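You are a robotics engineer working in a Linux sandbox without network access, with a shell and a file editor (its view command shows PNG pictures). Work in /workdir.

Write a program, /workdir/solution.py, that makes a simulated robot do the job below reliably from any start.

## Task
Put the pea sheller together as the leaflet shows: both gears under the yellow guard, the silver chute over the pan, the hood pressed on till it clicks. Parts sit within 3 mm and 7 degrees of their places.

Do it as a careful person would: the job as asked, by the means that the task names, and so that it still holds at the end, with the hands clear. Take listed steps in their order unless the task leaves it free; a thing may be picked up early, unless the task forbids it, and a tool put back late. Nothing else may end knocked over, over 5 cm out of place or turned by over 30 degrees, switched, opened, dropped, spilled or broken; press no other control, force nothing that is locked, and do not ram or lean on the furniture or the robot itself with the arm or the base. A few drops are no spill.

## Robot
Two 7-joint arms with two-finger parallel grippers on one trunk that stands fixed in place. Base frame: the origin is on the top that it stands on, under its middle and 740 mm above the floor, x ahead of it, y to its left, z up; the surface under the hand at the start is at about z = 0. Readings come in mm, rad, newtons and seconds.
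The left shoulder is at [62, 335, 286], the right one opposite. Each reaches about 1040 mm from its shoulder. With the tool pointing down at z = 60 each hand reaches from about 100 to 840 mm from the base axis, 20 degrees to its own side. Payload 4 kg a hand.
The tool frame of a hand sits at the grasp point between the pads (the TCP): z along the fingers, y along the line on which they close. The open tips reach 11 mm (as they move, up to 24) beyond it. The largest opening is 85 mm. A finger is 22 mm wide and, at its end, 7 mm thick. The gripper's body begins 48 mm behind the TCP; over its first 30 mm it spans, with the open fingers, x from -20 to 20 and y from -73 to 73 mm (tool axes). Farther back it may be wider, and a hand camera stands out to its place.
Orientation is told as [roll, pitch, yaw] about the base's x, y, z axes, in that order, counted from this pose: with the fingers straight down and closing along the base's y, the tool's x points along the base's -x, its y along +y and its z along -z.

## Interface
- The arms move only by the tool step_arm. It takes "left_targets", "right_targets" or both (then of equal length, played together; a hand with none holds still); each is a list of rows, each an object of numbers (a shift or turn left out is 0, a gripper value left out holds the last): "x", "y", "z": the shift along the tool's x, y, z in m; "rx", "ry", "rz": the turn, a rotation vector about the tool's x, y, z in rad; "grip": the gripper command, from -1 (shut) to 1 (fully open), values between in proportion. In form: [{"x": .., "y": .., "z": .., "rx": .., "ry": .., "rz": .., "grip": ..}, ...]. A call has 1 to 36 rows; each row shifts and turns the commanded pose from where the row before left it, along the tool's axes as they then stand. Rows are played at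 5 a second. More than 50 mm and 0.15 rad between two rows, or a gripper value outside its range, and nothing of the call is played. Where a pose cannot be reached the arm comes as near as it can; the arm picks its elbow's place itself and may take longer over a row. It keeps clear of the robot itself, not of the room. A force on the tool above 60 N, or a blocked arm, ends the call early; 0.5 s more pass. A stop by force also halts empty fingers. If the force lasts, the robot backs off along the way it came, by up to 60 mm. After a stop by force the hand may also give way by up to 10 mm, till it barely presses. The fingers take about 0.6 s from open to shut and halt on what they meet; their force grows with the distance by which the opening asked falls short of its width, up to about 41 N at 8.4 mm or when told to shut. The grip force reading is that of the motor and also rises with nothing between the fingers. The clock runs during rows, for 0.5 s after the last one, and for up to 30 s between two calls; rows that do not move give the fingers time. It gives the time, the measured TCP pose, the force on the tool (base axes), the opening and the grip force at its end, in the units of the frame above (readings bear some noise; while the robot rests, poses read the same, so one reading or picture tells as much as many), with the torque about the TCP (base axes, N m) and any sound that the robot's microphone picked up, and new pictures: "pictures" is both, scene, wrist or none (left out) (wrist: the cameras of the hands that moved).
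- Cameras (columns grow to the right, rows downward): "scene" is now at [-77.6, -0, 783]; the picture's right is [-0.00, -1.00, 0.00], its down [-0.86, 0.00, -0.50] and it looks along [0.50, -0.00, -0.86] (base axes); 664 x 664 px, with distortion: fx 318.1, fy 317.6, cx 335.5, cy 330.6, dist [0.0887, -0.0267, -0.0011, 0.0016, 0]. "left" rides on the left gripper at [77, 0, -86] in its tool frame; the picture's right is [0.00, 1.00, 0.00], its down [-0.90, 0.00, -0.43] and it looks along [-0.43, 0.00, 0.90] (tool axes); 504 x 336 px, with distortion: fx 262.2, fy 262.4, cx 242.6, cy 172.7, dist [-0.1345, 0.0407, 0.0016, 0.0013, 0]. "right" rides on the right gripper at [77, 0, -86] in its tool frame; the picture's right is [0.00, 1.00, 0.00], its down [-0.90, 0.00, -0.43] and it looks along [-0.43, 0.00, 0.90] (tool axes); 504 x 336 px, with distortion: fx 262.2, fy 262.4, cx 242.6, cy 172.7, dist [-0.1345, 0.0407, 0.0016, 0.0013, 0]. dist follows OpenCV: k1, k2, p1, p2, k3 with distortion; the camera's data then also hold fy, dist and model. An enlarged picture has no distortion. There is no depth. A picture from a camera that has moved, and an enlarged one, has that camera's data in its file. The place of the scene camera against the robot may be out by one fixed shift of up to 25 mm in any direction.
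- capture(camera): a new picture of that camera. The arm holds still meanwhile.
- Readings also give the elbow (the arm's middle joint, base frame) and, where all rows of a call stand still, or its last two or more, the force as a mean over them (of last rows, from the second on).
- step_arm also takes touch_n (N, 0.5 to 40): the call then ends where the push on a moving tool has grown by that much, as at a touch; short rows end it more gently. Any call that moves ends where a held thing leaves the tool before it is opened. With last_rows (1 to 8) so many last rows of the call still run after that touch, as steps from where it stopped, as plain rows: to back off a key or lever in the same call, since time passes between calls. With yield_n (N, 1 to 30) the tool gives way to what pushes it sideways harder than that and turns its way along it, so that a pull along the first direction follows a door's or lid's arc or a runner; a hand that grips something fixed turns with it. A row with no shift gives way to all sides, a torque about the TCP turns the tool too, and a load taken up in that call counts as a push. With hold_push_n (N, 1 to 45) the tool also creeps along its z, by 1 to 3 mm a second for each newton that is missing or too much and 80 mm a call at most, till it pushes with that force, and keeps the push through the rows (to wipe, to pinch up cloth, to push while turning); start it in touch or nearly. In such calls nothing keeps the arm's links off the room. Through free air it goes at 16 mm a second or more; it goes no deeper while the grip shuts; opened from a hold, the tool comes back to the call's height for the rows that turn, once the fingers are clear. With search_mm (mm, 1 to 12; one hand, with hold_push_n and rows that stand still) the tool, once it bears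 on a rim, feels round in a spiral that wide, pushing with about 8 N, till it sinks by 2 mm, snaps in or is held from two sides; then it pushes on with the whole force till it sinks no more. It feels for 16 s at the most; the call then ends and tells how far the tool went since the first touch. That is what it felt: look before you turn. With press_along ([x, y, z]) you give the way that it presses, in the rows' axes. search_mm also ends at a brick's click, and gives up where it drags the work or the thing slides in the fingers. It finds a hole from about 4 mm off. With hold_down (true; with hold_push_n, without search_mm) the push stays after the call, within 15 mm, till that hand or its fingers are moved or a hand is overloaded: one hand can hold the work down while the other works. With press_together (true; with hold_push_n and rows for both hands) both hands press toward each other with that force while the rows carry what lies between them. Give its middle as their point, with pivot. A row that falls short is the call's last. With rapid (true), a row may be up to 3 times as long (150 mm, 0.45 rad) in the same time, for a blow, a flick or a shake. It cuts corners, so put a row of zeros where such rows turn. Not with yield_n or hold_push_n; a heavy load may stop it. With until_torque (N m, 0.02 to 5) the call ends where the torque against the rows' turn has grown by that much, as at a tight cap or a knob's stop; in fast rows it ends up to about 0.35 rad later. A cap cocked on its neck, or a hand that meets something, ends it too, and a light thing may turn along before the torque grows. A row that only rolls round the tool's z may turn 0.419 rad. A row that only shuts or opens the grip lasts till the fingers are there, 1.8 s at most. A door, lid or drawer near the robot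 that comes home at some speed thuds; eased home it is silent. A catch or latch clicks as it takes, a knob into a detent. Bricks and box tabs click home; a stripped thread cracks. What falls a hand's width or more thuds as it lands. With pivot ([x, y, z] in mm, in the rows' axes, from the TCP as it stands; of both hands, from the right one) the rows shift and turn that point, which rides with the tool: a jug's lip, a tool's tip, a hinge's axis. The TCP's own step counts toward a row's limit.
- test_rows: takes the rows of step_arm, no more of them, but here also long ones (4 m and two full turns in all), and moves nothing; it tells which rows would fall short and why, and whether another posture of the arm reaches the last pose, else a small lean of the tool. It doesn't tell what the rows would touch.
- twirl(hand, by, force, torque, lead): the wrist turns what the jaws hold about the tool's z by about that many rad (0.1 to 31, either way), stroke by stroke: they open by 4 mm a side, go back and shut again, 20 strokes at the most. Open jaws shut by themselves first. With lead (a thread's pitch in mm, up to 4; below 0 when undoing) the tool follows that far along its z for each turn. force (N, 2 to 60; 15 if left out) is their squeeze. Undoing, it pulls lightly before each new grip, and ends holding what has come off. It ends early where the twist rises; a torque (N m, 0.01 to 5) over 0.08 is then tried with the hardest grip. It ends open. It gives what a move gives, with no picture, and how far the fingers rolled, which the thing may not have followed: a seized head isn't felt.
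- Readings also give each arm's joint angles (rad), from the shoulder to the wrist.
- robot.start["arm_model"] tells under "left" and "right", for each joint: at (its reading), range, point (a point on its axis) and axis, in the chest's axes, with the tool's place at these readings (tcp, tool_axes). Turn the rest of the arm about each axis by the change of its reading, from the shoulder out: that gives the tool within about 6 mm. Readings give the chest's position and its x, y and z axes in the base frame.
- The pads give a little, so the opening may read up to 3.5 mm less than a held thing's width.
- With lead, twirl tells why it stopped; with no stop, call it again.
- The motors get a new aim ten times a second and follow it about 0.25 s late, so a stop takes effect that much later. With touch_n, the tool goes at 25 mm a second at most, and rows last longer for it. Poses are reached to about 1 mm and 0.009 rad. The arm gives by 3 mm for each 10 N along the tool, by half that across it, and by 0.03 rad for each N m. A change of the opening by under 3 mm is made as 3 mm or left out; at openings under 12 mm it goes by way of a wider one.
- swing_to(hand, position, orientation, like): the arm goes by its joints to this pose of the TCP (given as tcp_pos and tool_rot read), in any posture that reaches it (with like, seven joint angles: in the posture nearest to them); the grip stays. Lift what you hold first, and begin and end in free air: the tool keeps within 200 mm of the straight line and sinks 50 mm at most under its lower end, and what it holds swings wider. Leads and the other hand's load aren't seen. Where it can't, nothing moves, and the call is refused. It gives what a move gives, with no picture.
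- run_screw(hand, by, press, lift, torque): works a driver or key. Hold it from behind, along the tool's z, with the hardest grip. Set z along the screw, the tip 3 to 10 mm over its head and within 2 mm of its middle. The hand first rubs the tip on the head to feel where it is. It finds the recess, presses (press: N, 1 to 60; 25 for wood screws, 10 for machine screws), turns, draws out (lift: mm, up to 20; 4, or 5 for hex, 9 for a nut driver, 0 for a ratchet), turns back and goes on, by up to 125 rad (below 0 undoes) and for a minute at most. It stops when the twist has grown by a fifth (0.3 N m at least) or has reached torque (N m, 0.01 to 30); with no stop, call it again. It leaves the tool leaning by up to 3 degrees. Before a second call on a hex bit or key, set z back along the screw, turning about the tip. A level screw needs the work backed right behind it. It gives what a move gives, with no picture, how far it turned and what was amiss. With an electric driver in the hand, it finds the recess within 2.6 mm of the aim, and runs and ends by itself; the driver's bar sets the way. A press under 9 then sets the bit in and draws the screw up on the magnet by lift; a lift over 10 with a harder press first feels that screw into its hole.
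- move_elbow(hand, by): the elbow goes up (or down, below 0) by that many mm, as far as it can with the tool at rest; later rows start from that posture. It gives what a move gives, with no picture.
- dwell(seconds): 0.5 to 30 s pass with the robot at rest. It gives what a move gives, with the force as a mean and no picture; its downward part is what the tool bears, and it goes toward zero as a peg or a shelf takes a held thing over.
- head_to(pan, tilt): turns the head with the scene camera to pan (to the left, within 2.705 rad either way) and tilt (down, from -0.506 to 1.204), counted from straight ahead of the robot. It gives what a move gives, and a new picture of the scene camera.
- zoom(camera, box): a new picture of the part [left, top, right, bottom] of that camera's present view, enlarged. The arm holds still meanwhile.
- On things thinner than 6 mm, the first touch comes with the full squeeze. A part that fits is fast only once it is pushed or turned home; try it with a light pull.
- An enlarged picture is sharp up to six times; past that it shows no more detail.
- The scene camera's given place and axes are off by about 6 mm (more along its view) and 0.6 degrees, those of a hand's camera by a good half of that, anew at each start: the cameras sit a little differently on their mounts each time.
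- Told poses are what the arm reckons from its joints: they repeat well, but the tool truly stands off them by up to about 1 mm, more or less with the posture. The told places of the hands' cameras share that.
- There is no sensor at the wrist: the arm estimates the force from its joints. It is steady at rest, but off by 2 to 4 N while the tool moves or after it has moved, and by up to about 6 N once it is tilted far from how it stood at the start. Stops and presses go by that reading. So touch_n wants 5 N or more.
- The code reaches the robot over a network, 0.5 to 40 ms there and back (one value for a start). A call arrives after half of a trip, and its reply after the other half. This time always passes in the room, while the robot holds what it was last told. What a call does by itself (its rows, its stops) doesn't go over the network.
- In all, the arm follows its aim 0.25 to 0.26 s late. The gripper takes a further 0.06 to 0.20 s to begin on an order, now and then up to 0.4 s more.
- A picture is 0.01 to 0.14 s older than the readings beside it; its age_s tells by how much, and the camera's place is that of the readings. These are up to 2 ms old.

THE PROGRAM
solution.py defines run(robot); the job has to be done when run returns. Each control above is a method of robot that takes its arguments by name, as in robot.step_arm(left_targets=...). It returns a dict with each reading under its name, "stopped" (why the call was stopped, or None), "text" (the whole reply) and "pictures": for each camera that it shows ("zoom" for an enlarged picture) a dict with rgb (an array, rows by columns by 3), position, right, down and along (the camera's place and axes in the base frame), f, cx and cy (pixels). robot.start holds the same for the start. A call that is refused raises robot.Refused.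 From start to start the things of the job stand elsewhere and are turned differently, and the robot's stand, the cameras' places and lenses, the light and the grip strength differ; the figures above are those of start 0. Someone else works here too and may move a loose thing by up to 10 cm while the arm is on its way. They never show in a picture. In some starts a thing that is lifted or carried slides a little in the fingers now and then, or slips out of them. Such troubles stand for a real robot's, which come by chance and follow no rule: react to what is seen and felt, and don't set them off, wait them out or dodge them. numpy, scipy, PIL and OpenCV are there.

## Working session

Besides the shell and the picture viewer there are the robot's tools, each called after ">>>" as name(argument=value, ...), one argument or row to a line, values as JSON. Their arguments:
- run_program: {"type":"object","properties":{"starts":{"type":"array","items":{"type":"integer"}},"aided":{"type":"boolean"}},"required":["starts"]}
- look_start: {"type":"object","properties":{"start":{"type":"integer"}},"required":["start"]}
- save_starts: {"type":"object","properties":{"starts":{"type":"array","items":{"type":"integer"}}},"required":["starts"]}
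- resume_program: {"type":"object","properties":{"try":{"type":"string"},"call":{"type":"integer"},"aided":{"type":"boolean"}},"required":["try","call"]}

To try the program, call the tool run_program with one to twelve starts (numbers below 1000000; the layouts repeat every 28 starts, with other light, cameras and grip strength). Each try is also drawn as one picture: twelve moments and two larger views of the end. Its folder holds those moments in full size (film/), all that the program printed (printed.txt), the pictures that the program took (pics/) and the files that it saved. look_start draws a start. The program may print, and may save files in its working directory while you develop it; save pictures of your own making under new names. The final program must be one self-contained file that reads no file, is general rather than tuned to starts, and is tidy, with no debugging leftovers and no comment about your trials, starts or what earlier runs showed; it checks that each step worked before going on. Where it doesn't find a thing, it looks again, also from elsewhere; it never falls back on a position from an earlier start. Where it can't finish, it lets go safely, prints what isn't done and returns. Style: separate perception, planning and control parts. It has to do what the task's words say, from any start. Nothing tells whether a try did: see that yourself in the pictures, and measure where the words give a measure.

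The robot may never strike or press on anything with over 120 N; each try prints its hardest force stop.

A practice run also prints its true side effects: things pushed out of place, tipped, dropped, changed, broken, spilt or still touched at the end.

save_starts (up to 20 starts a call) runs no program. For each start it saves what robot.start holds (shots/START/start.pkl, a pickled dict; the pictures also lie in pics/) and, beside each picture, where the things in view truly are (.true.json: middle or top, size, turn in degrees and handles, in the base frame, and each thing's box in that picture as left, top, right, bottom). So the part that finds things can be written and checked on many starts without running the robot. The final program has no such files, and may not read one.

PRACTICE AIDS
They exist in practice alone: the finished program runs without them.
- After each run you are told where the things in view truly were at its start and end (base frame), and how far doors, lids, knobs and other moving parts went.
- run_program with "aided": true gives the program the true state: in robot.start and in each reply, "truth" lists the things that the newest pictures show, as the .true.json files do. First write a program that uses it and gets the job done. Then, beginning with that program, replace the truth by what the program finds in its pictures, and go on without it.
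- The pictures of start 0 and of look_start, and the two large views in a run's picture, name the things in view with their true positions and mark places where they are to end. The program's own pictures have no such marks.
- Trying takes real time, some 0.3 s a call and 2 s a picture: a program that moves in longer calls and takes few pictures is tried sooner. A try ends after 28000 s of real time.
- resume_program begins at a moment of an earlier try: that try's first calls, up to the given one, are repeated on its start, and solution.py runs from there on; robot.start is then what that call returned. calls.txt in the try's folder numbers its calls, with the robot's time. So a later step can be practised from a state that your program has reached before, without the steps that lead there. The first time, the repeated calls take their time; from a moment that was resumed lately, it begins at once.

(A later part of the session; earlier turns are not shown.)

```bash
cd /workdir; cat src/40_planning.py
```

```text
# =============================================================================================
# Planning: the arms' geometry, grasps and routes
# =============================================================================================

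HANDS = ('left', 'right')
TOOL_DOWN = np.diag([-1., 1., -1.])
LIMB_RADIUS = 48.0


@functools.cache
def draw_limb(length):
    angles = np.arange(8) * np.pi / 4
    return Shape([Prism(2, np.c_[np.cos(angles), np.sin(angles)] * (LIMB_RADIUS + 3), -40, length + 40)], 40)


class Chain:
    """The joints of one arm, from the robot's own model of it."""

    def __init__(self, model, chest):
        self.zero, self.limits = np.array(model['at']), np.array(model['range'])
        self.points, self.axes = apply(chest, model['point']), unit(np.array(model['axis']) @ chest[:3, :3].T)
        self.tool = chest @ pose(model['tcp'], Rotation.from_matrix(np.transpose(model['tool_axes'])).as_matrix())
        self.cross = np.array([np.cross(np.eye(3), axis) for axis in self.axes])
        self.shoulder = np.r_[self.points[0, :2], self.points[1, 2]]
        self.side = np.sign(self.shoulder[1])
        self.wrist = apply(inverse(self.tool), self.points[5])
        self.span = np.linalg.norm(np.diff(self.points[[1, 3, 5]], axis=0), axis=1).sum()
        self._postures = {}

    def forward(self, joints):
        """The tool's pose, and a point and the direction of each joint's axis."""
        angles = (joints - self.zero)[:, None, None]
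        links = np.tile(np.eye(4), (7, 1, 1))
        links[:, :3, :3] += np.sin(angles) * self.cross + (1 - np.cos(angles)) * self.cross @ self.cross
        links[:, :3, 3] = self.points - np.einsum('nij,nj->ni', links[:, :3, :3], self.points)
        for k in range(1, 7):
            links[k] = links[k - 1] @ links[k]
        points = np.einsum('nij,nj->ni', links[:, :3, :3], self.points) + links[:, :3, 3]
        return links[6] @ self.tool, points, np.einsum('nij,nj->ni', links[:, :3, :3], self.axes)

    def follow(self, joints, goal):
        """The joints after a short move to a pose, made with the least motion as the robot makes it;
        None if the pose is out of reach that way."""
        for _ in range(25):
            tool, points, axes = self.forward(joints)
            error = np.r_[(goal[:3, 3] - tool[:3, 3]) / 1000, cv2.Rodrigues(goal[:3, :3] @ tool[:3, :3].T)[0][:, 0]]
            if np.abs(error).max() < 5e-4:
                return joints
            jacobian = np.vstack([np.cross(axes, tool[:3, 3] - points).T / 1000, axes.T])
            for _ in range(2):
                step = jacobian.T @ np.linalg.solve(jacobian @ jacobian.T + 2e-5 * np.eye(6), error)
                stopped = np.where(step > 0, joints >= self.limits[:, 1], joints <= self.limits[:, 0])
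                if not stopped.any():
                    break
                jacobian[:, stopped] = 0
            joints = np.clip(joints + step * min(1, .12 / np.abs(step).max()), *self.limits.T)
        return None

    def bearing(self, point):
        """The angle from straight ahead at which a point lies from the shoulder, toward the other arm."""
        return -self.side * np.arctan2(*(point - self.shoulder)[1::-1])

    def posture(self, tool):
        """Joints, elbow up, that hold the hand at about a pose, however it is rolled; None if there are none."""
        key = (*np.round(tool[:3, 3] / 15), *np.round(tool[:3, 2] * 12))
        if key not in self._postures:
            plain = np.array([self.bearing(apply(tool, self.wrist)), .6, 0, 1.5, 0, 1, 0])
            axes = self.forward(plain)[0][:3, :3]
            goal = pose(tool[:3, 3], rotation_between(axes[:, 2], tool[:3, 2]) @ axes)
            self._postures[key] = self.follow(plain, goal)
        return self._postures[key]

    def roll_after(self, joints, spin, goal):
        """About where the last joint stands once the hand has gone to a goal, spinning so far about the upright."""
        swing = self.bearing(apply(goal, self.wrist)) - self.bearing(self.skeleton(joints)[3])
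        return joints[6] - swing - self.side * spin

    def slack(self, joints):
        """How far the joint that is nearest to its end still is from it."""
        return np.min(np.abs(joints[:, None] - self.limits))

    def skeleton(self, joints):
        """Foot, shoulder, elbow, wrist and the back of the hand."""
        tool, points, _ = self.forward(joints)
        return np.array([self.shoulder * (1, 1, 0), self.shoulder, points[3], points[5], apply(tool, -180 * Z)])

    def bodies(self, joints, width, blur):
        """The whole arm with its hand."""
        bones = self.skeleton(joints)
        limbs = [Body(draw_limb(round(np.linalg.norm(b - a), -1)), pose(a, rotation_between(Z, unit(b - a))), blur)
                 for a, b in zip(bones, bones[1:])]
        return limbs + [Body(draw_hand(round(width)), self.forward(joints)[0], blur)]


def footprint(body):
    """The corners of the patch of table that a body covers."""
    corners = apply(body.pose, body.shape.verts)[:, :2]
    return list(corners[ConvexHull(corners).vertices])


def ringed(points, radius):
    return [point[:2] + radius * way[:2] for point in points for way in (X, -X, Y, -Y)]


def depth_within(sides, points):
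    """How far the points lie inside a convex outline on the table."""
    return -np.max(points[:, :2] @ sides[:, :2].T + sides[:, 2], axis=1)


class Bench:
    """What is known of the table and of the things on it."""

    def __init__(self, arms):
        self.frame = None
        self.loose, self.seated = [], []
        self.ground = []        # the corners of the frame and of the places from which parts were taken
        self.taken = []         # those parts, as they lay
        self._feet = [arm.chain.shoulder[:2] for arm in arms] + [np.array([-30, 0])]
        self._air = [point for arm in arms for point in (*arm.chain.skeleton(arm.joints)[:, :2],
                                                         *ringed(arm.chain.skeleton(arm.ready), 20))]
        self._outlines = {}

    def outlines(self):
        """The outline of what is known to be table, and that of the space which is known to be free of walls."""
        key = (len(self.ground), *self.loose)
        if key not in self._outlines:
            used = self.ground + [corner for thing in self.loose if thing.kind is not LEAFLET
                                  for corner in footprint(thing)]
            table = self._feet + used + [leaflet.centre[:2] for leaflet in self.known(LEAFLET)]
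            air = self._air + ringed(used, 50) + ringed(table, 20)
            self._outlines = {key: (ConvexHull(table).equations, ConvexHull(air).equations)}
        return self._outlines[key]

    def within_table(self, points):
        return depth_within(self.outlines()[0], points)

    def overhang(self, points):
        return -depth_within(self.outlines()[1], points).min()

    def bodies(self, but=None):
        return [body for body in (self.frame, *self.loose, *self.seated) if body not in (None, but)]

    def add(self, kind, at, astray=False):
        self.loose.append(Thing(kind.shape, at, kind=kind, astray=astray))

    def take(self, thing):
        self.loose.remove(thing)
        self.taken.append(thing)
        self.ground += footprint(thing)

    def known(self, kind):
        return [thing for thing in self.loose if thing.kind is kind]

    def missing(self, kind):
        return kind.count - sum(thing.kind is kind for thing in self.loose + self.seated)

    def lost(self):
        """The kinds of which one is missing that a hand may have had."""
        return [kind for kind in PARTS if self.missing(kind) and any(thing.kind is kind for thing in self.taken)]

    def seat(self, step):
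        return self.frame.pose @ pose(step.seat)

    def sitter(self, step):
        """The thing in a step's seat, or None."""
        return next((thing for thing in self.seated if gap_between(thing.pose, self.seat(step)) < 1), None)

    def holds(self, step, at, slack=2.8):
        """Whether a step's part counts as seated at a pose. A roller may have rolled any way."""
        off, middle = inverse(self.seat(step)) @ at, step.kind.shape.middle
        if step.kind in (CRANK, PLAIN):
            askew = np.arccos(np.clip(off[0, 0], -1, 1))
        else:
            askew = min(angle_between(off, twin) for twin in step.kind.twins)
        return askew < .1 and np.linalg.norm(apply(off, middle) - middle) < slack

    def fill(self, step):
        self.seated.append(Thing(step.kind.shape, self.seat(step), kind=step.kind))

    def unseat(self, step, at):
        self.seated.remove(self.sitter(step))
        self.add(step.kind, at, astray=True)

    def on_board(self, points):
        local, board = apply(inverse(self.frame.pose), points), FRAME.shape
        return np.all((local[..., :2] > board.lo[:2]) & (local[..., :2] < board.hi[:2]), axis=-1)


@dataclass(eq=False)
class Grasp:
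    pinch: Pinch
    closing: np.ndarray     # the tool's pose in the part's axes as the jaws begin to close
    held: np.ndarray        # the same once the part has turned square with the pads
    cost: float


@dataclass(eq=False)
class Laying:
    """A way to lay a held part down."""
    down: np.ndarray        # the side on which it comes to rest
    rest: np.ndarray        # its pose then
    release: np.ndarray     # its pose when it is let go, from which it may tip over into the other
    cost: float

    def moved(self, by):
        return replace(self, rest=by @ self.rest, release=by @ self.release)


@dataclass(eq=False)
class Load:
    kind: Kind
    grip: np.ndarray        # the part's pose in the tool's axes
    width: float


@dataclass(eq=False)
class Transfer:
    """How to bring a thing to its seat or, where that can't be done at once, to a better place on the table."""
    arm: object
    thing: Thing
    grasp: Grasp
    opening: float
    path: list              # from where the hand is to where it looks at the thing
    lift: list              # the shifts by which it is raised from where it lies
    target: np.ndarray      # its pose when it is let go
    laying: Laying          # None if that is in its seat


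def lean_of(tool):
    return np.arccos(np.clip(-tool[2, 2], -1, 1))


def awkwardness(lean):
    """A cost for a hand that leans; from an eighth of a turn on, the arm can do so in few places."""
    return 1.2 * abs(lean) + 12 * max(0, abs(lean) - .75) ** 2


def height_of(tool, width):
    """How high above the table the hand's lowest point is."""
    return tool[2, 3] + np.min(draw_hand(round(width)).verts @ tool[2, :3])


def manner_of(grasp):
    """How the hand is turned against the part, roughly."""
    return tuple(np.round(grasp.closing[:3, :3], 1).flat)


def either_way(amounts):
    return dict.fromkeys(sign * amount for amount in amounts for sign in SIDES)


def bites(kind, pinch, held):
    """Whether both pads get enough of a part."""
    x, y, z = apply(inverse(held), kind.shape.skin).T
    covered = (np.abs(x) < 11) & (z < tip_reach(pinch.width) - .5)
    least = 18 / (2 * kind.shape.step) ** 2
    return all(np.sum(covered & (side * y > pinch.width / 2 - 2)) > least for side in SIDES)


def underside(thing):
    """The direction in a thing's own axes that points down: the nearest on which it can rest, unless it is tilted."""
    down, actual = thing.kind.down_of(thing.pose)[0], -thing.pose[2, :3]
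    return tuple(down if down @ actual > .97 else unit(np.round(actual, 1)))


@functools.cache
def grasps_of(kind, down):
    """All grasps of a part that lies with that side down, the easiest first."""
    down, grasps = np.array(down), []
    floor = np.max(kind.shape.verts @ down)
    for pinch in kind.pinches:
        cant = abs(pinch.axis @ down)
        if cant > .85:
            continue
        point = np.array(pinch.point, float)
        sink = unit(down - pinch.axis * (pinch.axis @ down))
        depths = list(dict.fromkeys(min(depth, floor - point @ down - 3.2) for depth in pinch.depths))
        for side, tilt, depth, slide in itertools.product(SIDES, np.radians(np.arange(-66, 67, 11)), depths,
                                                          either_way(pinch.slides)):
            across = side * pinch.axis
            ahead = np.cross(across, sink)
            along = sink * np.cos(tilt) + ahead * np.sin(tilt)
            tips = sink * (depth - 11 * abs(np.sin(tilt))) + ahead * (slide + 7 * np.sin(tilt))
            tips = point + (along * depth if pinch.radial else tips)
            held = pose(tips - along * tip_reach(pinch.width), np.c_[np.cross(across, along), across, along])
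            cost = pinch.cost + 2 * cant + awkwardness(tilt) + .35 * depths.index(depth) + .3 * np.sqrt(abs(slide))
            if height_of(kind.resting(down, 0, 0, 0) @ held, pinch.width) > 1.5 and bites(kind, pinch, held):
                grasps += [Grasp(pinch, turned_about(held, point, down * skew), held, cost + 3 * abs(skew))
                           for skew in either_way(pinch.skews)]
    return sorted(grasps, key=lambda grasp: grasp.cost)


def layings(kind, held, width, most_fall):
    """The ways to lay down a part that is held so, with its middle over the origin. Where the hand would have to
    lean far the part may be let go tilted, and where the hand can't get low enough it falls a little."""
    for down, rest in kind.rests:
        lean, way = lean_of(rest @ held), unit((rest @ held)[:3, 2] * (1, 1, 0))
        releases = [rest]
        if .8 < lean < 2 and len(kind.downs) > 2:
            edge, limit = kind.tipping(rest, way)
            releases.append(turned_about(rest, edge, np.cross(Z, way) * np.clip(limit - .35, 0, lean - .5)))
        for release in releases:
            tool, tilt = release @ held, angle_between(rest, release)
            fall = max(0, 2 - height_of(tool, width))
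            if lean_of(tool) < 1.2 and fall < most_fall:
                cost = awkwardness(lean_of(tool)) + 2 * abs(tool[2, 1]) + 2.5 * tilt + .3 * fall
                yield Laying(down, rest, shifted(release, Z * fall), cost - 8 * kind.readiness(down))


@functools.cache
def layings_after(kind, down, grasp):
    """The ways to lay a part down again after a grasp: if it lay level, with the same side down or a readier one."""
    tilted, readiness = np.max(np.array(kind.downs) @ down) < .99, kind.readiness(np.array(down))
    return [laying for laying in layings(kind, grasp.held, grasp.pinch.width, 3.5)
            if tilted or laying.down @ down > .99 or kind.readiness(laying.down) > readiness + .3]


@functools.cache
def handiest(kind, down):
    """The few grasps, each with the hand turned differently, that best help a part on."""
    moves = sorted(((grasp.cost + laying.cost, grasp) for grasp in grasps_of(kind, down)
                    for laying in layings_after(kind, down, grasp)), key=lambda move: move[0])
    best = {}
    for cost, grasp in moves:
        if cost < moves[0][0] + 1:
< truncated lines 328-439 >
...n(2 * np.pi, spin)),
                       key=lambda turning: abs(arm.chain.roll_after(joints, turning, goal)) // 2.8 + abs(turning) / 7)
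        for turning, detour, height in itertools.product(spins, (False, True), (105, 172, 290, 45)):
            if abs(arm.chain.roll_after(joints, turning, goal)) > 3.9:
                continue
            up, over = (shifted(tool, Z * max(0, height + hang - tool[2, 3])) for tool in (start, goal))
            hub = np.r_[350, .3 * arm.chain.shoulder[1], max(up[2, 3], over[2, 3])]
            across = crossing([up[:3, 3]] + [hub] * detour + [over[:3, 3]], start, goal, turning)
            end = self.trace(arm, joints, [start, up], obstacles)
            if end is not None:
                end = self.trace(arm, end, across, obstacles, width, load, 15)
            if end is not None:
                end = self.trace(arm, end, [over, goal], obstacles, width, load, 2)
            if end is not None and np.all(np.abs(end[::2]) < arm.chain.limits[::2, 1] - .15):
                yield across + [goal], end

    def route(self, arm, goal):
        """A way from where the hand is to a pose, or None."""
        obstacles = self.obstacles(arm, parked=False)
        for path, _ in self.routes(arm, arm.joints, arm.tool, goal, obstacles, arm.width, arm.load):
            if self.confirm(arm, path):
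                return path
        return None

    def way_back(self, arm):
        """A way to the porch that begins by going back along the hand's trail, raised clear of things; or None."""
        obstacles, path, joints = self.obstacles(arm, parked=False), [arm.tool], arm.joints
        for past in arm.trail[::-1][:20]:
            for raised in (shifted(past, Z * rise) for rise in (0, 30, 70, 130)):
                end = self.trace(arm, joints, [path[-1], raised], obstacles, arm.width, arm.load, 8)
                if end is not None:
                    path, joints = path + [raised], end
                    for onward, _ in self.routes(arm, joints, raised, arm.porch, obstacles, arm.width, arm.load):
                        if self.confirm(arm, path[1:] + onward):
                            return path[1:] + onward
                    break
        return None

    def way_out(self, arm):
        """A straight way to where the joints can swing freely back to their usual posture, or None."""
        obstacles = self.obstacles(arm, parked=False)
        for rise, share in itertools.product((220, 140, 70, 0), (0, .3)):
            up = shifted(arm.tool, Z * rise)
            path = [up, shifted(up, (arm.home - up)[:3, 3] * share)]
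            joints = self.trace(arm, arm.joints, [arm.tool] + path, obstacles)
            if joints is not None and self.confirm(arm, path) and all(
                    self.limbs_clear(arm, posture, obstacles)
                    and self.hand_clearance(arm.chain.forward(posture)[0], arm.width, obstacles, arm.load, 150) > 15
                    for posture in np.linspace(joints, arm.ready, 25)):
                return path
        return None

    def way_home(self, arm):
        """A way to where the joints can swing home that takes no more leeway than it must, or None."""
        usual, path = self.leeway, None
        for self.leeway in (usual, 12, 30, 70):
            path = path or self.route(arm, arm.porch) or self.way_out(arm) or self.way_back(arm)
        self.leeway = usual
        return path

    @staticmethod
    def strain(arm, tool):
        """A cost for a pose that rises toward the ends of the arm's reach."""
        reach = np.linalg.norm(apply(tool, arm.chain.wrist) - arm.chain.shoulder)
        if not 258 < reach < arm.chain.span - 8:
            return np.inf
        return reach / 1500 + max(0, 310 - reach) / 100 + max(0, reach - arm.chain.span + 50) / 40

    def opening_for(self, arm, thing, grasp):
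        """How wide to open for a grasp, or None if there is no room for it."""
        obstacles = self.obstacles(arm, thing)
        tool, width = thing.pose @ grasp.closing, grasp.pinch.width
        if not self.can_hold(arm, tool, obstacles):
            return None
        obstacles.append(arm.foot)
        askew = angle_between(grasp.closing, grasp.held)
        if self.hand_clearance(tool, width, obstacles) < 1.5:
            return None
        if askew > .05:
            squared = apply(tool @ inverse(grasp.held), feelers(thing.shape, 150))
            if min(body.clearance(squared) for body in obstacles) < 2:
                return None
        for spare, margin in ((22, 2.5), (14, 2.5), (8, 1.5)):
            opening = min(85, width + spare + 40 * askew)
            ways = (tool, backed(tool, 25), backed(tool, 55), shifted(tool, 30 * Z), shifted(tool, 70 * Z))
            if (self.hand_clearance(tool, opening, [thing]) > 1.5
                    and all(self.hand_clearance(at, opening, obstacles) > margin for at in ways)):
                return opening
        return None

    def picks(self, things):
        """All grasps of these things that are within reach, with their costs."""
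        for thing in things:
            thing.pose = thing.kind.down_of(thing.pose)[1]
            for grasp, arm in itertools.product(grasps_of(thing.kind, underside(thing)), self.arms):
                tool = thing.pose @ grasp.closing
                cost = grasp.cost + self.strain(arm, tool) + .08 * abs(spin_between(arm.tool, tool))
                if cost < np.inf:
                    at_hand = gap_between(arm.tool, backed(tool, LOOK_BACK)) < 30
                    yield cost - .4 * at_hand, arm, thing, grasp

    def seat_poses(self, step):
        return [self.bench.seat(step) @ way for way in step.turns]

    def can_seat(self, arm, step, target, held, width, margin=1.9):
        """Whether the hand has room to set a part at its seat and to let go of it."""
        tool = shifted(target @ held, Z * step.drop)
        obstacles = [self.bench.frame, *self.bench.seated]
        return (self.strain(arm, tool) < np.inf
                and all(self.hand_clearance(shifted(tool, Z * up), width + spare, obstacles) > margin
                        for up, spare in ((0, 0), (0, 8), (12, 8), (30, 8))))

    def lift(self, tool, load, obstacles):
        """Shifts that raise a load clear: straight up or, from under an overhang, sideways first; or None."""
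        def clearance(shift):
            return self.hand_clearance(shifted(tool, shift), load.width, obstacles, load, 300)
        least = min(1, clearance(5 * Z)) - 1
        for reach, angle in [(0, 0), *itertools.product((15, 35), np.arange(8) * np.pi / 4)]:
            aside = turn(Z * angle) @ (reach, 0, 5)
            if all(clearance(aside + Z * rise) > least + reach / 15 for rise in (0, 20, 40, 65, 90)):
                return [5 * Z, aside] * bool(reach) + [aside + 20 * Z]
        return None

    def carry(self, arm, thing, grasp, opening, target, hover, laying=None):
        """A transfer by this grasp, if the arm can make all of it."""
        tool, load = thing.pose @ grasp.closing, Load(thing.kind, inverse(grasp.held), grasp.pinch.width)
        end, others = target @ grasp.held, self.obstacles(arm, thing)
        lift = self.can_hold(arm, end, others) and self.lift(tool, load, others)
        if not lift:
            return None
        look, lifted, above = backed(tool, LOOK_BACK), shifted(tool, lift[-1]), shifted(end, Z * hover)
        approaches = self.routes(arm, arm.joints, arm.tool, look, others + [thing], opening)
        for path, joints in itertools.islice(approaches, 2):
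            joints = self.trace(arm, joints, [look, tool, lifted], others)
            if joints is None:
                continue
            for onward, last in itertools.islice(self.routes(arm, joints, lifted, above, others, load.width, load), 2):
                if (self.trace(arm, last, [above, end], others) is not None
                        and self.confirm(arm, path + [tool] + onward + [end])):
                    return Transfer(arm, thing, grasp, opening, path, lift, target, laying)
        return None

    def first_of(self, options, attempt):
        """What 'attempt' makes of the cheapest option that has room at both ends. An option is a cost, an arm, a
        thing, a grasp and an aim; after one has failed, those that only hold the part a little differently are left."""
        opening_for, failed = functools.cache(self.opening_for), set()
        for _, arm, thing, grasp, aim in sorted(options, key=lambda option: option[0]):
            manner = (arm, thing, id(getattr(aim, 'rest', aim)), manner_of(grasp))
            opening = manner not in failed and opening_for(arm, thing, grasp)
            transfer = opening and attempt(arm, thing, grasp, opening, aim)
            if transfer:
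                return transfer
            if opening and transfer is None:
                failed.add(manner)
        return None

    def direct(self, step, picks):
        """A transfer straight into the frame."""
        def attempt(arm, thing, grasp, opening, target):
            return (self.can_seat(arm, step, target, grasp.held, grasp.pinch.width)
                    and self.carry(arm, thing, grasp, opening, target, step.mouth + HOVER - step.seat[2]))
        options = []
        for (cost, arm, thing, grasp), target in itertools.product(picks, self.seat_poses(step)):
            tool = target @ grasp.held
            if lean_of(tool) < step.lean:
                cost += lean_of(tool) + self.strain(arm, tool) + .08 * abs(spin_between(thing.pose @ grasp.held, tool))
                options += [(cost, arm, thing, grasp, target)] * int(cost < np.inf)
        return self.first_of(options, attempt)

    def can_take(self, kind, down, at, obstacles):
        """Whether a part that lies at a pose has plenty of room for one of its handiest grasps."""
        tools = [(at @ grasp.held, min(85, grasp.pinch.width + 30)) for grasp in handiest(kind, tuple(down))]
        return any(self.hand_clearance(shifted(tool, 6 * Z), width, obstacles, most=150) > 7
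                   and any(self.strain(arm, tool) < .6 and self.can_hold(arm, tool, [self.bench.frame])
                           for arm in self.arms) for tool, width in tools)

    def spots(self, arm, load, laying, near, but=None, away_from=None):
        """That way to lay a load down, moved to each free place on the table where the hand can do so and the part
        can be taken again, unlike any where it has lain before. The roomy places come first."""
        kind, held, width = load.kind, inverse(load.grip), min(85, load.width + 20)
        grid = np.stack(np.meshgrid(np.arange(140, 720, 35), np.arange(-600, 500, 35)), axis=-1).reshape(-1, 2)
        reach = np.min([np.linalg.norm(grid - other.chain.shoulder[:2], axis=1) for other in self.arms], axis=0)
        grid = grid[(self.bench.within_table(grid) > 15) & (reach > 270) & (reach < 650)]
        if away_from:
            grid = grid[np.linalg.norm(grid - away_from.centre[:2], axis=1) > ELBOW_ROOM + kind.shape.radius]
        others = self.obstacles(arm, but)
        obstacles = others + [arm.foot]
        former = [thing.pose for thing in self.bench.taken + [but] if thing and thing.kind is kind]
        for room, (x, y) in itertools.product((18, 6), grid[np.argsort(np.linalg.norm(grid - near[:2, 3], axis=1))]):
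            if min(body.clearance(np.array([(x, y, 10.)]), 18) for body in obstacles) < room:
                continue
            spots = [laying.moved(planar(x, y, yaw)) for yaw in np.arange(12) * np.pi / 6]
            for spot in sorted(spots, key=lambda spot: angle_between(spot.release @ held, near)):
                points, tool = apply(spot.rest, feelers(kind.shape, 150)), spot.release @ held
                if (self.strain(arm, tool) < .6 and self.bench.within_table(points).min() > room - 18
                        and all(gap_between(spot.rest, at) > 60 or angle_between(spot.rest, at) > .7 for at in former)
                        and self.can_hold(arm, tool, others)
                        and min(body.clearance(points) for body in obstacles) > room
                        and self.hand_clearance(backed(tool, 30), width, obstacles, most=150) > room / 2
                        and self.hand_clearance(shifted(tool, 4 * Z), width, obstacles, most=150) > 3
                        and self.can_take(kind, spot.down, spot.rest, obstacles)):
                    yield spot

    def indirect(self, picks, away_from=None):
        """A transfer to a place on the table from which the part is easier to take, turned upright if it isn't."""
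        def attempt(arm, thing, grasp, opening, laying):
            load = Load(thing.kind, inverse(grasp.held), grasp.pinch.width)
            spots = self.spots(arm, load, laying, thing.pose @ grasp.closing, thing, away_from)
            transfers = (self.carry(arm, thing, grasp, opening, spot.release, 25, spot)
                         for spot in itertools.islice(spots, 0, 12, 3))
            return next(filter(None, transfers), None)
        options = []
        for thing, group in itertools.groupby(picks, lambda pick: pick[2]):
            down = underside(thing)
            options += [(cost + laying.cost, arm, thing, grasp, laying) for cost, arm, _, grasp in group
                        for laying in layings_after(thing.kind, down, grasp)]
        return self.first_of(options, attempt)

    def way_down(self, arm):
        """A way for a hand to lay down what it holds, or None."""
        load = arm.load
        ways = layings(load.kind, inverse(load.grip), load.width, 20)
        for laying in sorted(ways, key=lambda laying: laying.cost):
            for spot in itertools.islice(self.spots(arm, load, laying, arm.tool), 0, 60, 3):
                if self.route(arm, shifted(spot.release @ inverse(load.grip), 25 * Z)):
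                    return spot
        return None

    def transfer(self, step, things):
        picks = list(self.picks(things))
        return self.direct(step, picks) or self.indirect(picks)

    def clearing(self, thing, neighbours):
        """A transfer that takes one of these neighbours away from a thing that is hemmed in, the nearest first."""
        points = apply(thing.pose, feelers(thing.shape, 150))
        for other in sorted(neighbours, key=lambda other: np.linalg.norm(points - other.centre, axis=1).min()):
            transfer = self.indirect(self.picks([other]), thing)
            if transfer:
                return transfer
        return None

    @staticmethod
    def lookouts(arm, target, distance, bearings):
        """Poses from which the hand's camera looks at a point, turned by these angles from its shoulder's line."""
        toward = np.arctan2(*(target - arm.chain.shoulder)[1::-1])
        for bearing, tilt in bearings:
            tool = pose(rotation=turn(Z * (toward + bearing * arm.chain.side)) @ TOOL_DOWN @ turn(Y * tilt))
            yield shifted(tool, target - apply(tool @ arm.mount, distance * Z))
```

```bash
cd /workdir; sed -n 325,442p src/40_planning.py; cat src/50_control.py
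```

```text
    best = {}
    for cost, grasp in moves:
        if cost < moves[0][0] + 1:
            best.setdefault(manner_of(grasp), grasp)
    return list(best.values())[:4]


def spin_between(a, b):
    """The turn about the upright that takes one pose nearest to the other."""
    change = b[:3, :3] @ a[:3, :3].T
    return np.arctan2(change[1, 0] - change[0, 1], change[0, 0] + change[1, 1])


def backed(tool, distance):
    return tool @ pose(-distance * Z)


def between(start, goal, longest, widest=.14, fewest=1):
    """Poses along the straight way to the goal, no more than so far and so wide apart."""
    count = int(np.ceil(max(fewest, gap_between(start, goal) / longest, angle_between(start, goal) / widest)))
    return [part_way(start, goal, share) for share in np.arange(1, count + 1) / count]


def paced(chain, joints, start, goal, longest):
    """Poses along the straight way to the goal, and the joints at its end. They are close enough together for the
    wrist to do its own rolling; where it has to hurry, the robot helps by swinging the elbow."""
    poses, fastest = between(start, goal, longest), 0
    for tool in poses:
        after = chain.follow(joints, tool)
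        if after is not None:
            joints, fastest = after, max(fastest, abs(after[6] - joints[6]))
    return between(start, goal, longest, fewest=len(poses) * max(1, fastest / .17)), joints


def crossing(corners, start, goal, spin):
    """Waypoints along a line through the corners, on which the tool spins about the upright as it tilts."""
    tilt = rotvec_of(start[:3, :3].T @ turn(-Z * spin) @ goal[:3, :3])
    lengths = np.cumsum(np.r_[0, np.linalg.norm(np.diff(corners, axis=0), axis=1) + 1])
    knots = lengths / lengths[-1]
    count = max(1, int(np.ceil((abs(spin) + np.linalg.norm(tilt)) / .8)))
    return [pose([np.interp(share, knots, column) for column in np.transpose(corners)],
                 turn(Z * spin * share) @ start[:3, :3] @ turn(tilt * share))
            for share in np.unique(np.round(np.r_[knots, np.arange(count) / count], 3))]


@functools.cache
def feelers(shape, most):
    """Points that stand for a shape in tests for collisions."""
    return np.vstack([shape.verts, thinned(shape.points, most), thinned(shape.skin, most)])


def hand_points(width, load, most):
    points = feelers(draw_hand(round(width)), most)
    return np.vstack([points, apply(load.grip, feelers(load.kind.shape, most))]) if load else points


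LOOK_BACK = 90.0        # how far short of a grasp the hand stops to look
ELBOW_ROOM = 130.0      # from how far off a neighbour may be in the way of a grasp
HOVER = 14.0            # how far above the mouth of its seat a part is looked at


class Planner:
    """Finds grasps and routes that keep clear of all that is known. 'confirm' asks the robot about a path."""

    def __init__(self, arms, bench, confirm):
        self.arms, self.bench, self.confirm = arms, bench, confirm
        self.leeway = 3         # how far a limb may stand out of the space that is known to be free of walls

    def obstacles(self, arm, but=None, parked=True):
        """All that an arm has to keep clear of, with the other arm parked or where it now is."""
        other, = (other for other in self.arms if other is not arm)
        return self.bench.bodies(but) + (other.parked if parked else other.bodies()) + [Body(HEAD_POST, np.eye(4))]

    @staticmethod
    def hand_clearance(tool, width, obstacles, load=None, most=1500):
        points = apply(tool, hand_points(width, load, most))
        lo, hi = points.min(0), points.max(0)
        return min([lo[2], 20.0] + [body.clearance(points) for body in obstacles if body.near(lo - 20, hi + 20)])

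    def limbs_clear(self, arm, joints, obstacles):
        bones = arm.chain.skeleton(joints)[1:]
        balls = np.vstack([np.linspace(a, b, 8) for a, b in zip(bones, bones[1:])])[2:]
        lo, hi = balls.min(0) - 80, balls.max(0) + 80
        overhang = self.bench.overhang(bones)
        inside = overhang < self.leeway or overhang < self.bench.overhang(arm.chain.skeleton(arm.joints)[1:]) + 2
        return inside and lo[2] > -15 and all(body.clearance(balls, LIMB_RADIUS) > 8
                                              for body in obstacles if body.near(lo, hi))

    def can_hold(self, arm, tool, obstacles):
        """Whether the arm, elbow up, has room to hold its hand at a pose."""
        joints = arm.chain.posture(tool)
        return joints is not None and self.limbs_clear(arm, joints, obstacles)

    def trace(self, arm, joints, waypoints, obstacles, width=None, load=None, margin=0.0):
        """The joints after a path, or None if it is out of reach or blocked. Without a width the hand isn't tested."""
        for start, goal in zip(waypoints, waypoints[1:]):
            for tool in between(start, goal, 30, .15):
                slack, joints = arm.chain.slack(joints), arm.chain.follow(joints, tool)
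                if joints is None or arm.chain.slack(joints) < .03 < slack:
                    return None
                if not self.limbs_clear(arm, joints, obstacles):
                    return None
                if width is not None and self.hand_clearance(tool, width, obstacles + [arm.foot], load, 150) < margin:
                    return None
        return joints

    def routes(self, arm, joints, start, goal, obstacles, width, load=None):
        """Ways through free air, each with the joints at its end: up, across and down, the lowest first."""
        if gap_between(start, goal) < 45 and angle_between(start, goal) < .5:
            end = self.trace(arm, joints, [start, goal], obstacles, width, None, 1)
            if end is not None:
                yield [goal], end
        hang = max(-np.min(hand_points(width, load, 150) @ tool[2, :3]) for tool in (start, goal))
        spin = spin_between(start, goal)
        spins = sorted((spin, spin - np.copysign(2 * np.pi, spin)),
                       key=lambda turning: abs(arm.chain.roll_after(joints, turning, goal)) // 2.8 + abs(turning) / 7)
        for turning, detour, height in itertools.product(spins, (False, True), (105, 172, 290, 45)):
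            if abs(arm.chain.roll_after(joints, turning, goal)) > 3.9:


# =============================================================================================
# Control: the arms and the cameras
# =============================================================================================

class Setback(Exception):
    """Something went wrong that another attempt may mend."""


def tool_pose(position, angles):
    return pose(position, Rotation.from_euler('xyz', angles).as_matrix() @ TOOL_DOWN)


def camera_pose(picture):
    axes = np.c_[picture['right'], picture['down'], picture['along']]
    return pose(picture['position'], Rotation.from_matrix(axes).as_matrix())


class Arm:
    """One arm: what was last read of it, and what it holds."""

    def __init__(self, name, start):
        self.name = name
        self.chain = Chain(start['arm_model'][name], pose(start['chest position'], np.transpose(start['chest axes'])))
        self.ready = np.array([.1, .1, 0, 1.1, 0, 1.65, 1.57])
        self.home = self.chain.forward(self.ready)[0]
        self.porch = self.chain.forward(self.ready + .5 * np.eye(7)[0])[0]     # from here the joints swing home
        self.parked = self.chain.bodies(self.ready, 85, 8)
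        self.foot = self.parked[0]
        self.load = None
        self.trail = []             # the waypoints that the hand has passed since it was last at home
        self.bias = np.zeros(3)     # from where the joints say that the tool is, to where it is
        self.read(start)
        self.aim = self.tool
        self.mount = inverse(self.tool) @ camera_pose(start['pictures'][name])

    def read(self, reply):
        self.tool = tool_pose(self.bias + reply[f'{self.name}_tcp_pos'], reply[f'{self.name}_tool_rot'])
        self.joints = np.array(reply[f'{self.name}_joint angles'], float)
        self.width = float(np.clip(reply[f'{self.name}_gripper_width'], 0, 85))
        self._bodies = None

    def sent_to(self, aim):
        """Keep track of the commanded pose, from which rows count. It isn't told, but each call ends close to it."""
        close = gap_between(aim, self.tool) < 2.5 and angle_between(aim, self.tool) < .025
        self.aim = part_way(aim, self.tool, .15 if close else 1)

    def correct(self, shift):
        """From now on, take the tool to be that far across the table from where it was thought to be."""
        shift = shift * (1, 1, 0)
        self.bias, self.tool, self.aim = self.bias + shift, shifted(self.tool, shift), shifted(self.aim, shift)

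    @property
    def at_home(self):
        return gap_between(self.tool, self.home) < 15

    def bodies(self):
        self._bodies = self._bodies or self.chain.bodies(self.joints, self.width, 8)
        return self._bodies

    def hand(self):
        return Body(draw_hand(round(self.load.width if self.load else self.width)), self.tool, .8)

    def held(self):
        return Body(self.load.kind.shape, self.tool @ self.load.grip, 1)


class Rig:
    """The robot's controls, in poses instead of rows."""

    def __init__(self, robot):
        self.robot = robot
        self.arms = [Arm(name, robot.start) for name in HANDS]
        self.heard = ''
        self.blocked = False        # whether the room stopped an arm in the last rows played

    def call(self, control, **arguments):
        try:
            reply = getattr(self.robot, control)(**arguments)
        except self.robot.Refused as refusal:
            raise Setback(f'the robot refused {control}: {refusal}') from None
        for arm in self.arms:
            if f'{arm.name}_tcp_pos' in reply:
                arm.read(reply)
        self.heard += str(reply.get('heard') or '')
        return reply

    @staticmethod
    def rows(start, poses):
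        steps = [inverse(a) @ b for a, b in zip([start] + poses, poses)]
        return [dict(zip(('x', 'y', 'z', 'rx', 'ry', 'rz'), map(float, np.r_[step[:3, 3] / 1000, rotvec_of(step)])))
                for step in steps]

    def reaches(self, arm, waypoints):
        """Whether the robot says that the arm can follow a path once the other one is parked."""
        try:
            reply = self.robot.test_rows(**{f'{arm.name}_targets': self.rows(arm.aim, waypoints[:36])})
        except self.robot.Refused:
            return False
        in_the_way = 'other arm' in reply['text'] and not all(other.at_home for other in self.arms if other is not arm)
        return in_the_way or 'fall short' not in reply['text']

    def play(self, arm, poses, **options):
        """Go through the poses, one a row; whether that ended unhindered."""
        for first in range(0, len(poses), 36):
            batch = poses[first:first + 36]
            stopped = self.call('step_arm', **{f'{arm.name}_targets': self.rows(arm.aim, batch)}, **options)['stopped']
            arm.sent_to(arm.tool if stopped else batch[-1])
            self.blocked = 'blocked' in (stopped or '')
            if stopped:
                return False
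        return True

    def travel(self, arm, waypoints, stride=47):
        """Go along straight lines through free air, halting at corners; whether the hand got there.
        An arm that is blocked on the way goes back a little."""
        poses, ends, joints = [], [arm.aim] + waypoints, arm.joints
        arm.trail = ends[:-1] if arm.at_home else arm.trail + ends[:-1]
        for index, (start, goal) in enumerate(zip(ends, waypoints)):
            if gap_between(start, goal) > .02 or angle_between(start, goal) > .001:
                leg, joints = paced(arm.chain, joints, start, goal, stride)
                poses += leg
                onward = ends[min(index + 2, len(waypoints))] - goal
                if gap_between(start, goal) > 8 and unit((goal - start)[:3, 3]) @ unit(onward[:3, 3]) < .8:
                    poses.append(goal)
        unhindered = self.play(arm, poses or waypoints[-1:])
        if self.blocked and poses:
            passed = np.argmin([gap_between(at, arm.tool) + 300 * angle_between(at, arm.tool) for at in poses])
            self.play(arm, between(arm.aim, (ends[:1] * 2 + poses)[passed], 20))
            self.blocked = True
        return unhindered and gap_between(arm.tool, waypoints[-1]) < 6 and angle_between(arm.tool, waypoints[-1]) < .05

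    def swing(self, arm, tool, joints):
        """Go by the joints to a pose, in the posture nearest to these joint angles."""
        angles = Rotation.from_matrix(tool[:3, :3] @ TOOL_DOWN.T).as_euler('xyz')
        with contextlib.suppress(Setback):
            self.call('swing_to', hand=arm.name, position=(tool[:3, 3] - arm.bias).tolist(),
                      orientation=angles.tolist(), like=joints.tolist())
            arm.sent_to(tool)

    def feel(self, arm, goal, stride, touch):
        """Go slowly to a pose, and stop if the push on the tool grows by 'touch' newtons."""
        return self.play(arm, between(arm.aim, goal, stride), touch_n=touch)

    def set_jaws(self, arm, width):
        self.call('step_arm', **{f'{arm.name}_targets': [{'grip': float(np.clip(width / 42.5 - 1, -1, 1))}]})

    def open_to(self, arm, width):
        if abs(arm.width - width) > 3:
            self.set_jaws(arm, width)

    def probe(self, arm):
        """With a part caught on a rim, feel round in a spiral until it sinks. A spiral that runs out leaves the
        commanded pose off the tool, so the arm is then told to be where it is."""
        reply = self.call('step_arm', **{f'{arm.name}_targets': [{'z': 0.0}] * 5}, hold_push_n=12, search_mm=4,
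                          press_along=(-arm.tool[2, :3]).tolist())
        arm.sent_to(arm.tool)
        if not reply['stopped']:
            self.swing(arm, arm.tool, arm.joints)

    def press(self, arm, newtons):
        """Push along the tool with that force. The arm gives, so the commanded pose then lies well past the tool."""
        self.call('step_arm', **{f'{arm.name}_targets': [{'z': 0.0}] * 12}, hold_push_n=newtons)
        arm.sent_to(arm.tool)

    def heard_click(self):
        return 'click' in self.heard or 'snap' in self.heard


class Cameras:
    """Takes enlarged pictures, with each camera's pose corrected by what has been learnt of its error."""

    def __init__(self, rig, bench):
        self.rig, self.bench = rig, bench
        self.lenses = rig.robot.start['pictures']
        self.errors = {name: np.eye(4) for name in self.lenses}

    def frame_of(self, name, camera, points):
        """The box in a camera's plain picture that holds these points."""
        lens = self.lenses[name]
        local = apply(inverse(camera @ self.errors[name]), points)
        flat = np.clip(local[:, :2] / np.maximum(local[:, 2:], 1), -1.1, 1.1)
        squared = np.sum(flat ** 2, axis=1, keepdims=True)
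        first, second = lens.get('dist', (0, 0))[:2]
        pixels = flat * (1 + first * squared + second * squared ** 2) * lens['f'] + (lens['cx'], lens['cy'])
        size = np.array(lens['rgb'].shape[1::-1])
        lo, hi = np.clip(pixels.min(0), 0, size), np.clip(pixels.max(0), 0, size)
        extent = size * np.clip(np.max((hi - lo) / size), .22, 1)
        corner = np.clip((lo + hi - extent) / 2, 0, size - extent)
        return corner, extent

    def take(self, name, corner, extent, hiders):
        size = np.tile(self.lenses[name]['rgb'].shape[1::-1], 2)
        frame = np.clip(np.r_[corner, corner + extent], 0, size)
        picture = self.rig.call('zoom', camera=name, box=[int(side) for side in frame])['pictures']['zoom']
        bias = sum(arm.bias for arm in self.rig.arms if arm.name == name)
        return View(picture['rgb'], picture['f'], (picture['cx'], picture['cy']),
                    shifted(camera_pose(picture), bias) @ self.errors[name], hiders)

    def tiled(self, name, corner, extent, hiders):
        return stitched([self.take(name, corner + extent / 2 * np.array(tile) - 4, extent / 2 + 8, hiders)
                         for tile in itertools.product((0, 1), repeat=2)])

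    def robot_bodies(self, but=None):
        limbs = [body for arm in self.rig.arms if arm is not but for body in arm.bodies()]
        return [Body(HEAD_POST, np.eye(4), 4)] + limbs

    def overview(self):
        """The whole table, as the scene camera sees it."""
        corners = np.array([(x, y, 0) for x in (-40, 1090) for y in (-560, 520)])
        window = self.frame_of('scene', camera_pose(self.lenses['scene']), corners)
        return self.tiled('scene', *window, self.robot_bodies())

    def all_round(self, arm):
        """All that a hand's camera sees."""
        size = np.array(self.lenses[arm.name]['rgb'].shape[1::-1])
        return self.tiled(arm.name, np.zeros(2), size, self.robot_bodies(arm) + [arm.foot, arm.hand()])

    def window(self, arm, points, margin):
        """The box in the picture of a hand's camera that holds the space round these points."""
        around = (np.asarray(points)[:, None] + margin * np.vstack([np.eye(3), -np.eye(3)])).reshape(-1, 3)
        return self.frame_of(arm.name, arm.tool @ arm.mount, around)

    def close_up(self, arm, points, margin, but=None):
        """The space round these points, as a hand's camera sees it, with all known things in it."""
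        hiders = [arm.hand(), Body(HEAD_POST, np.eye(4), 2), arm.foot, *self.bench.bodies(but)]
        return self.take(arm.name, *self.window(arm, points, margin), hiders)

    def in_detail(self, arm, point, margin):
        """The space round a point, as a hand's camera sees it in four pictures."""
        hiders = [arm.hand(), Body(HEAD_POST, np.eye(4), 2), arm.foot]
        return self.tiled(arm.name, *self.window(arm, [point], margin), hiders)
```

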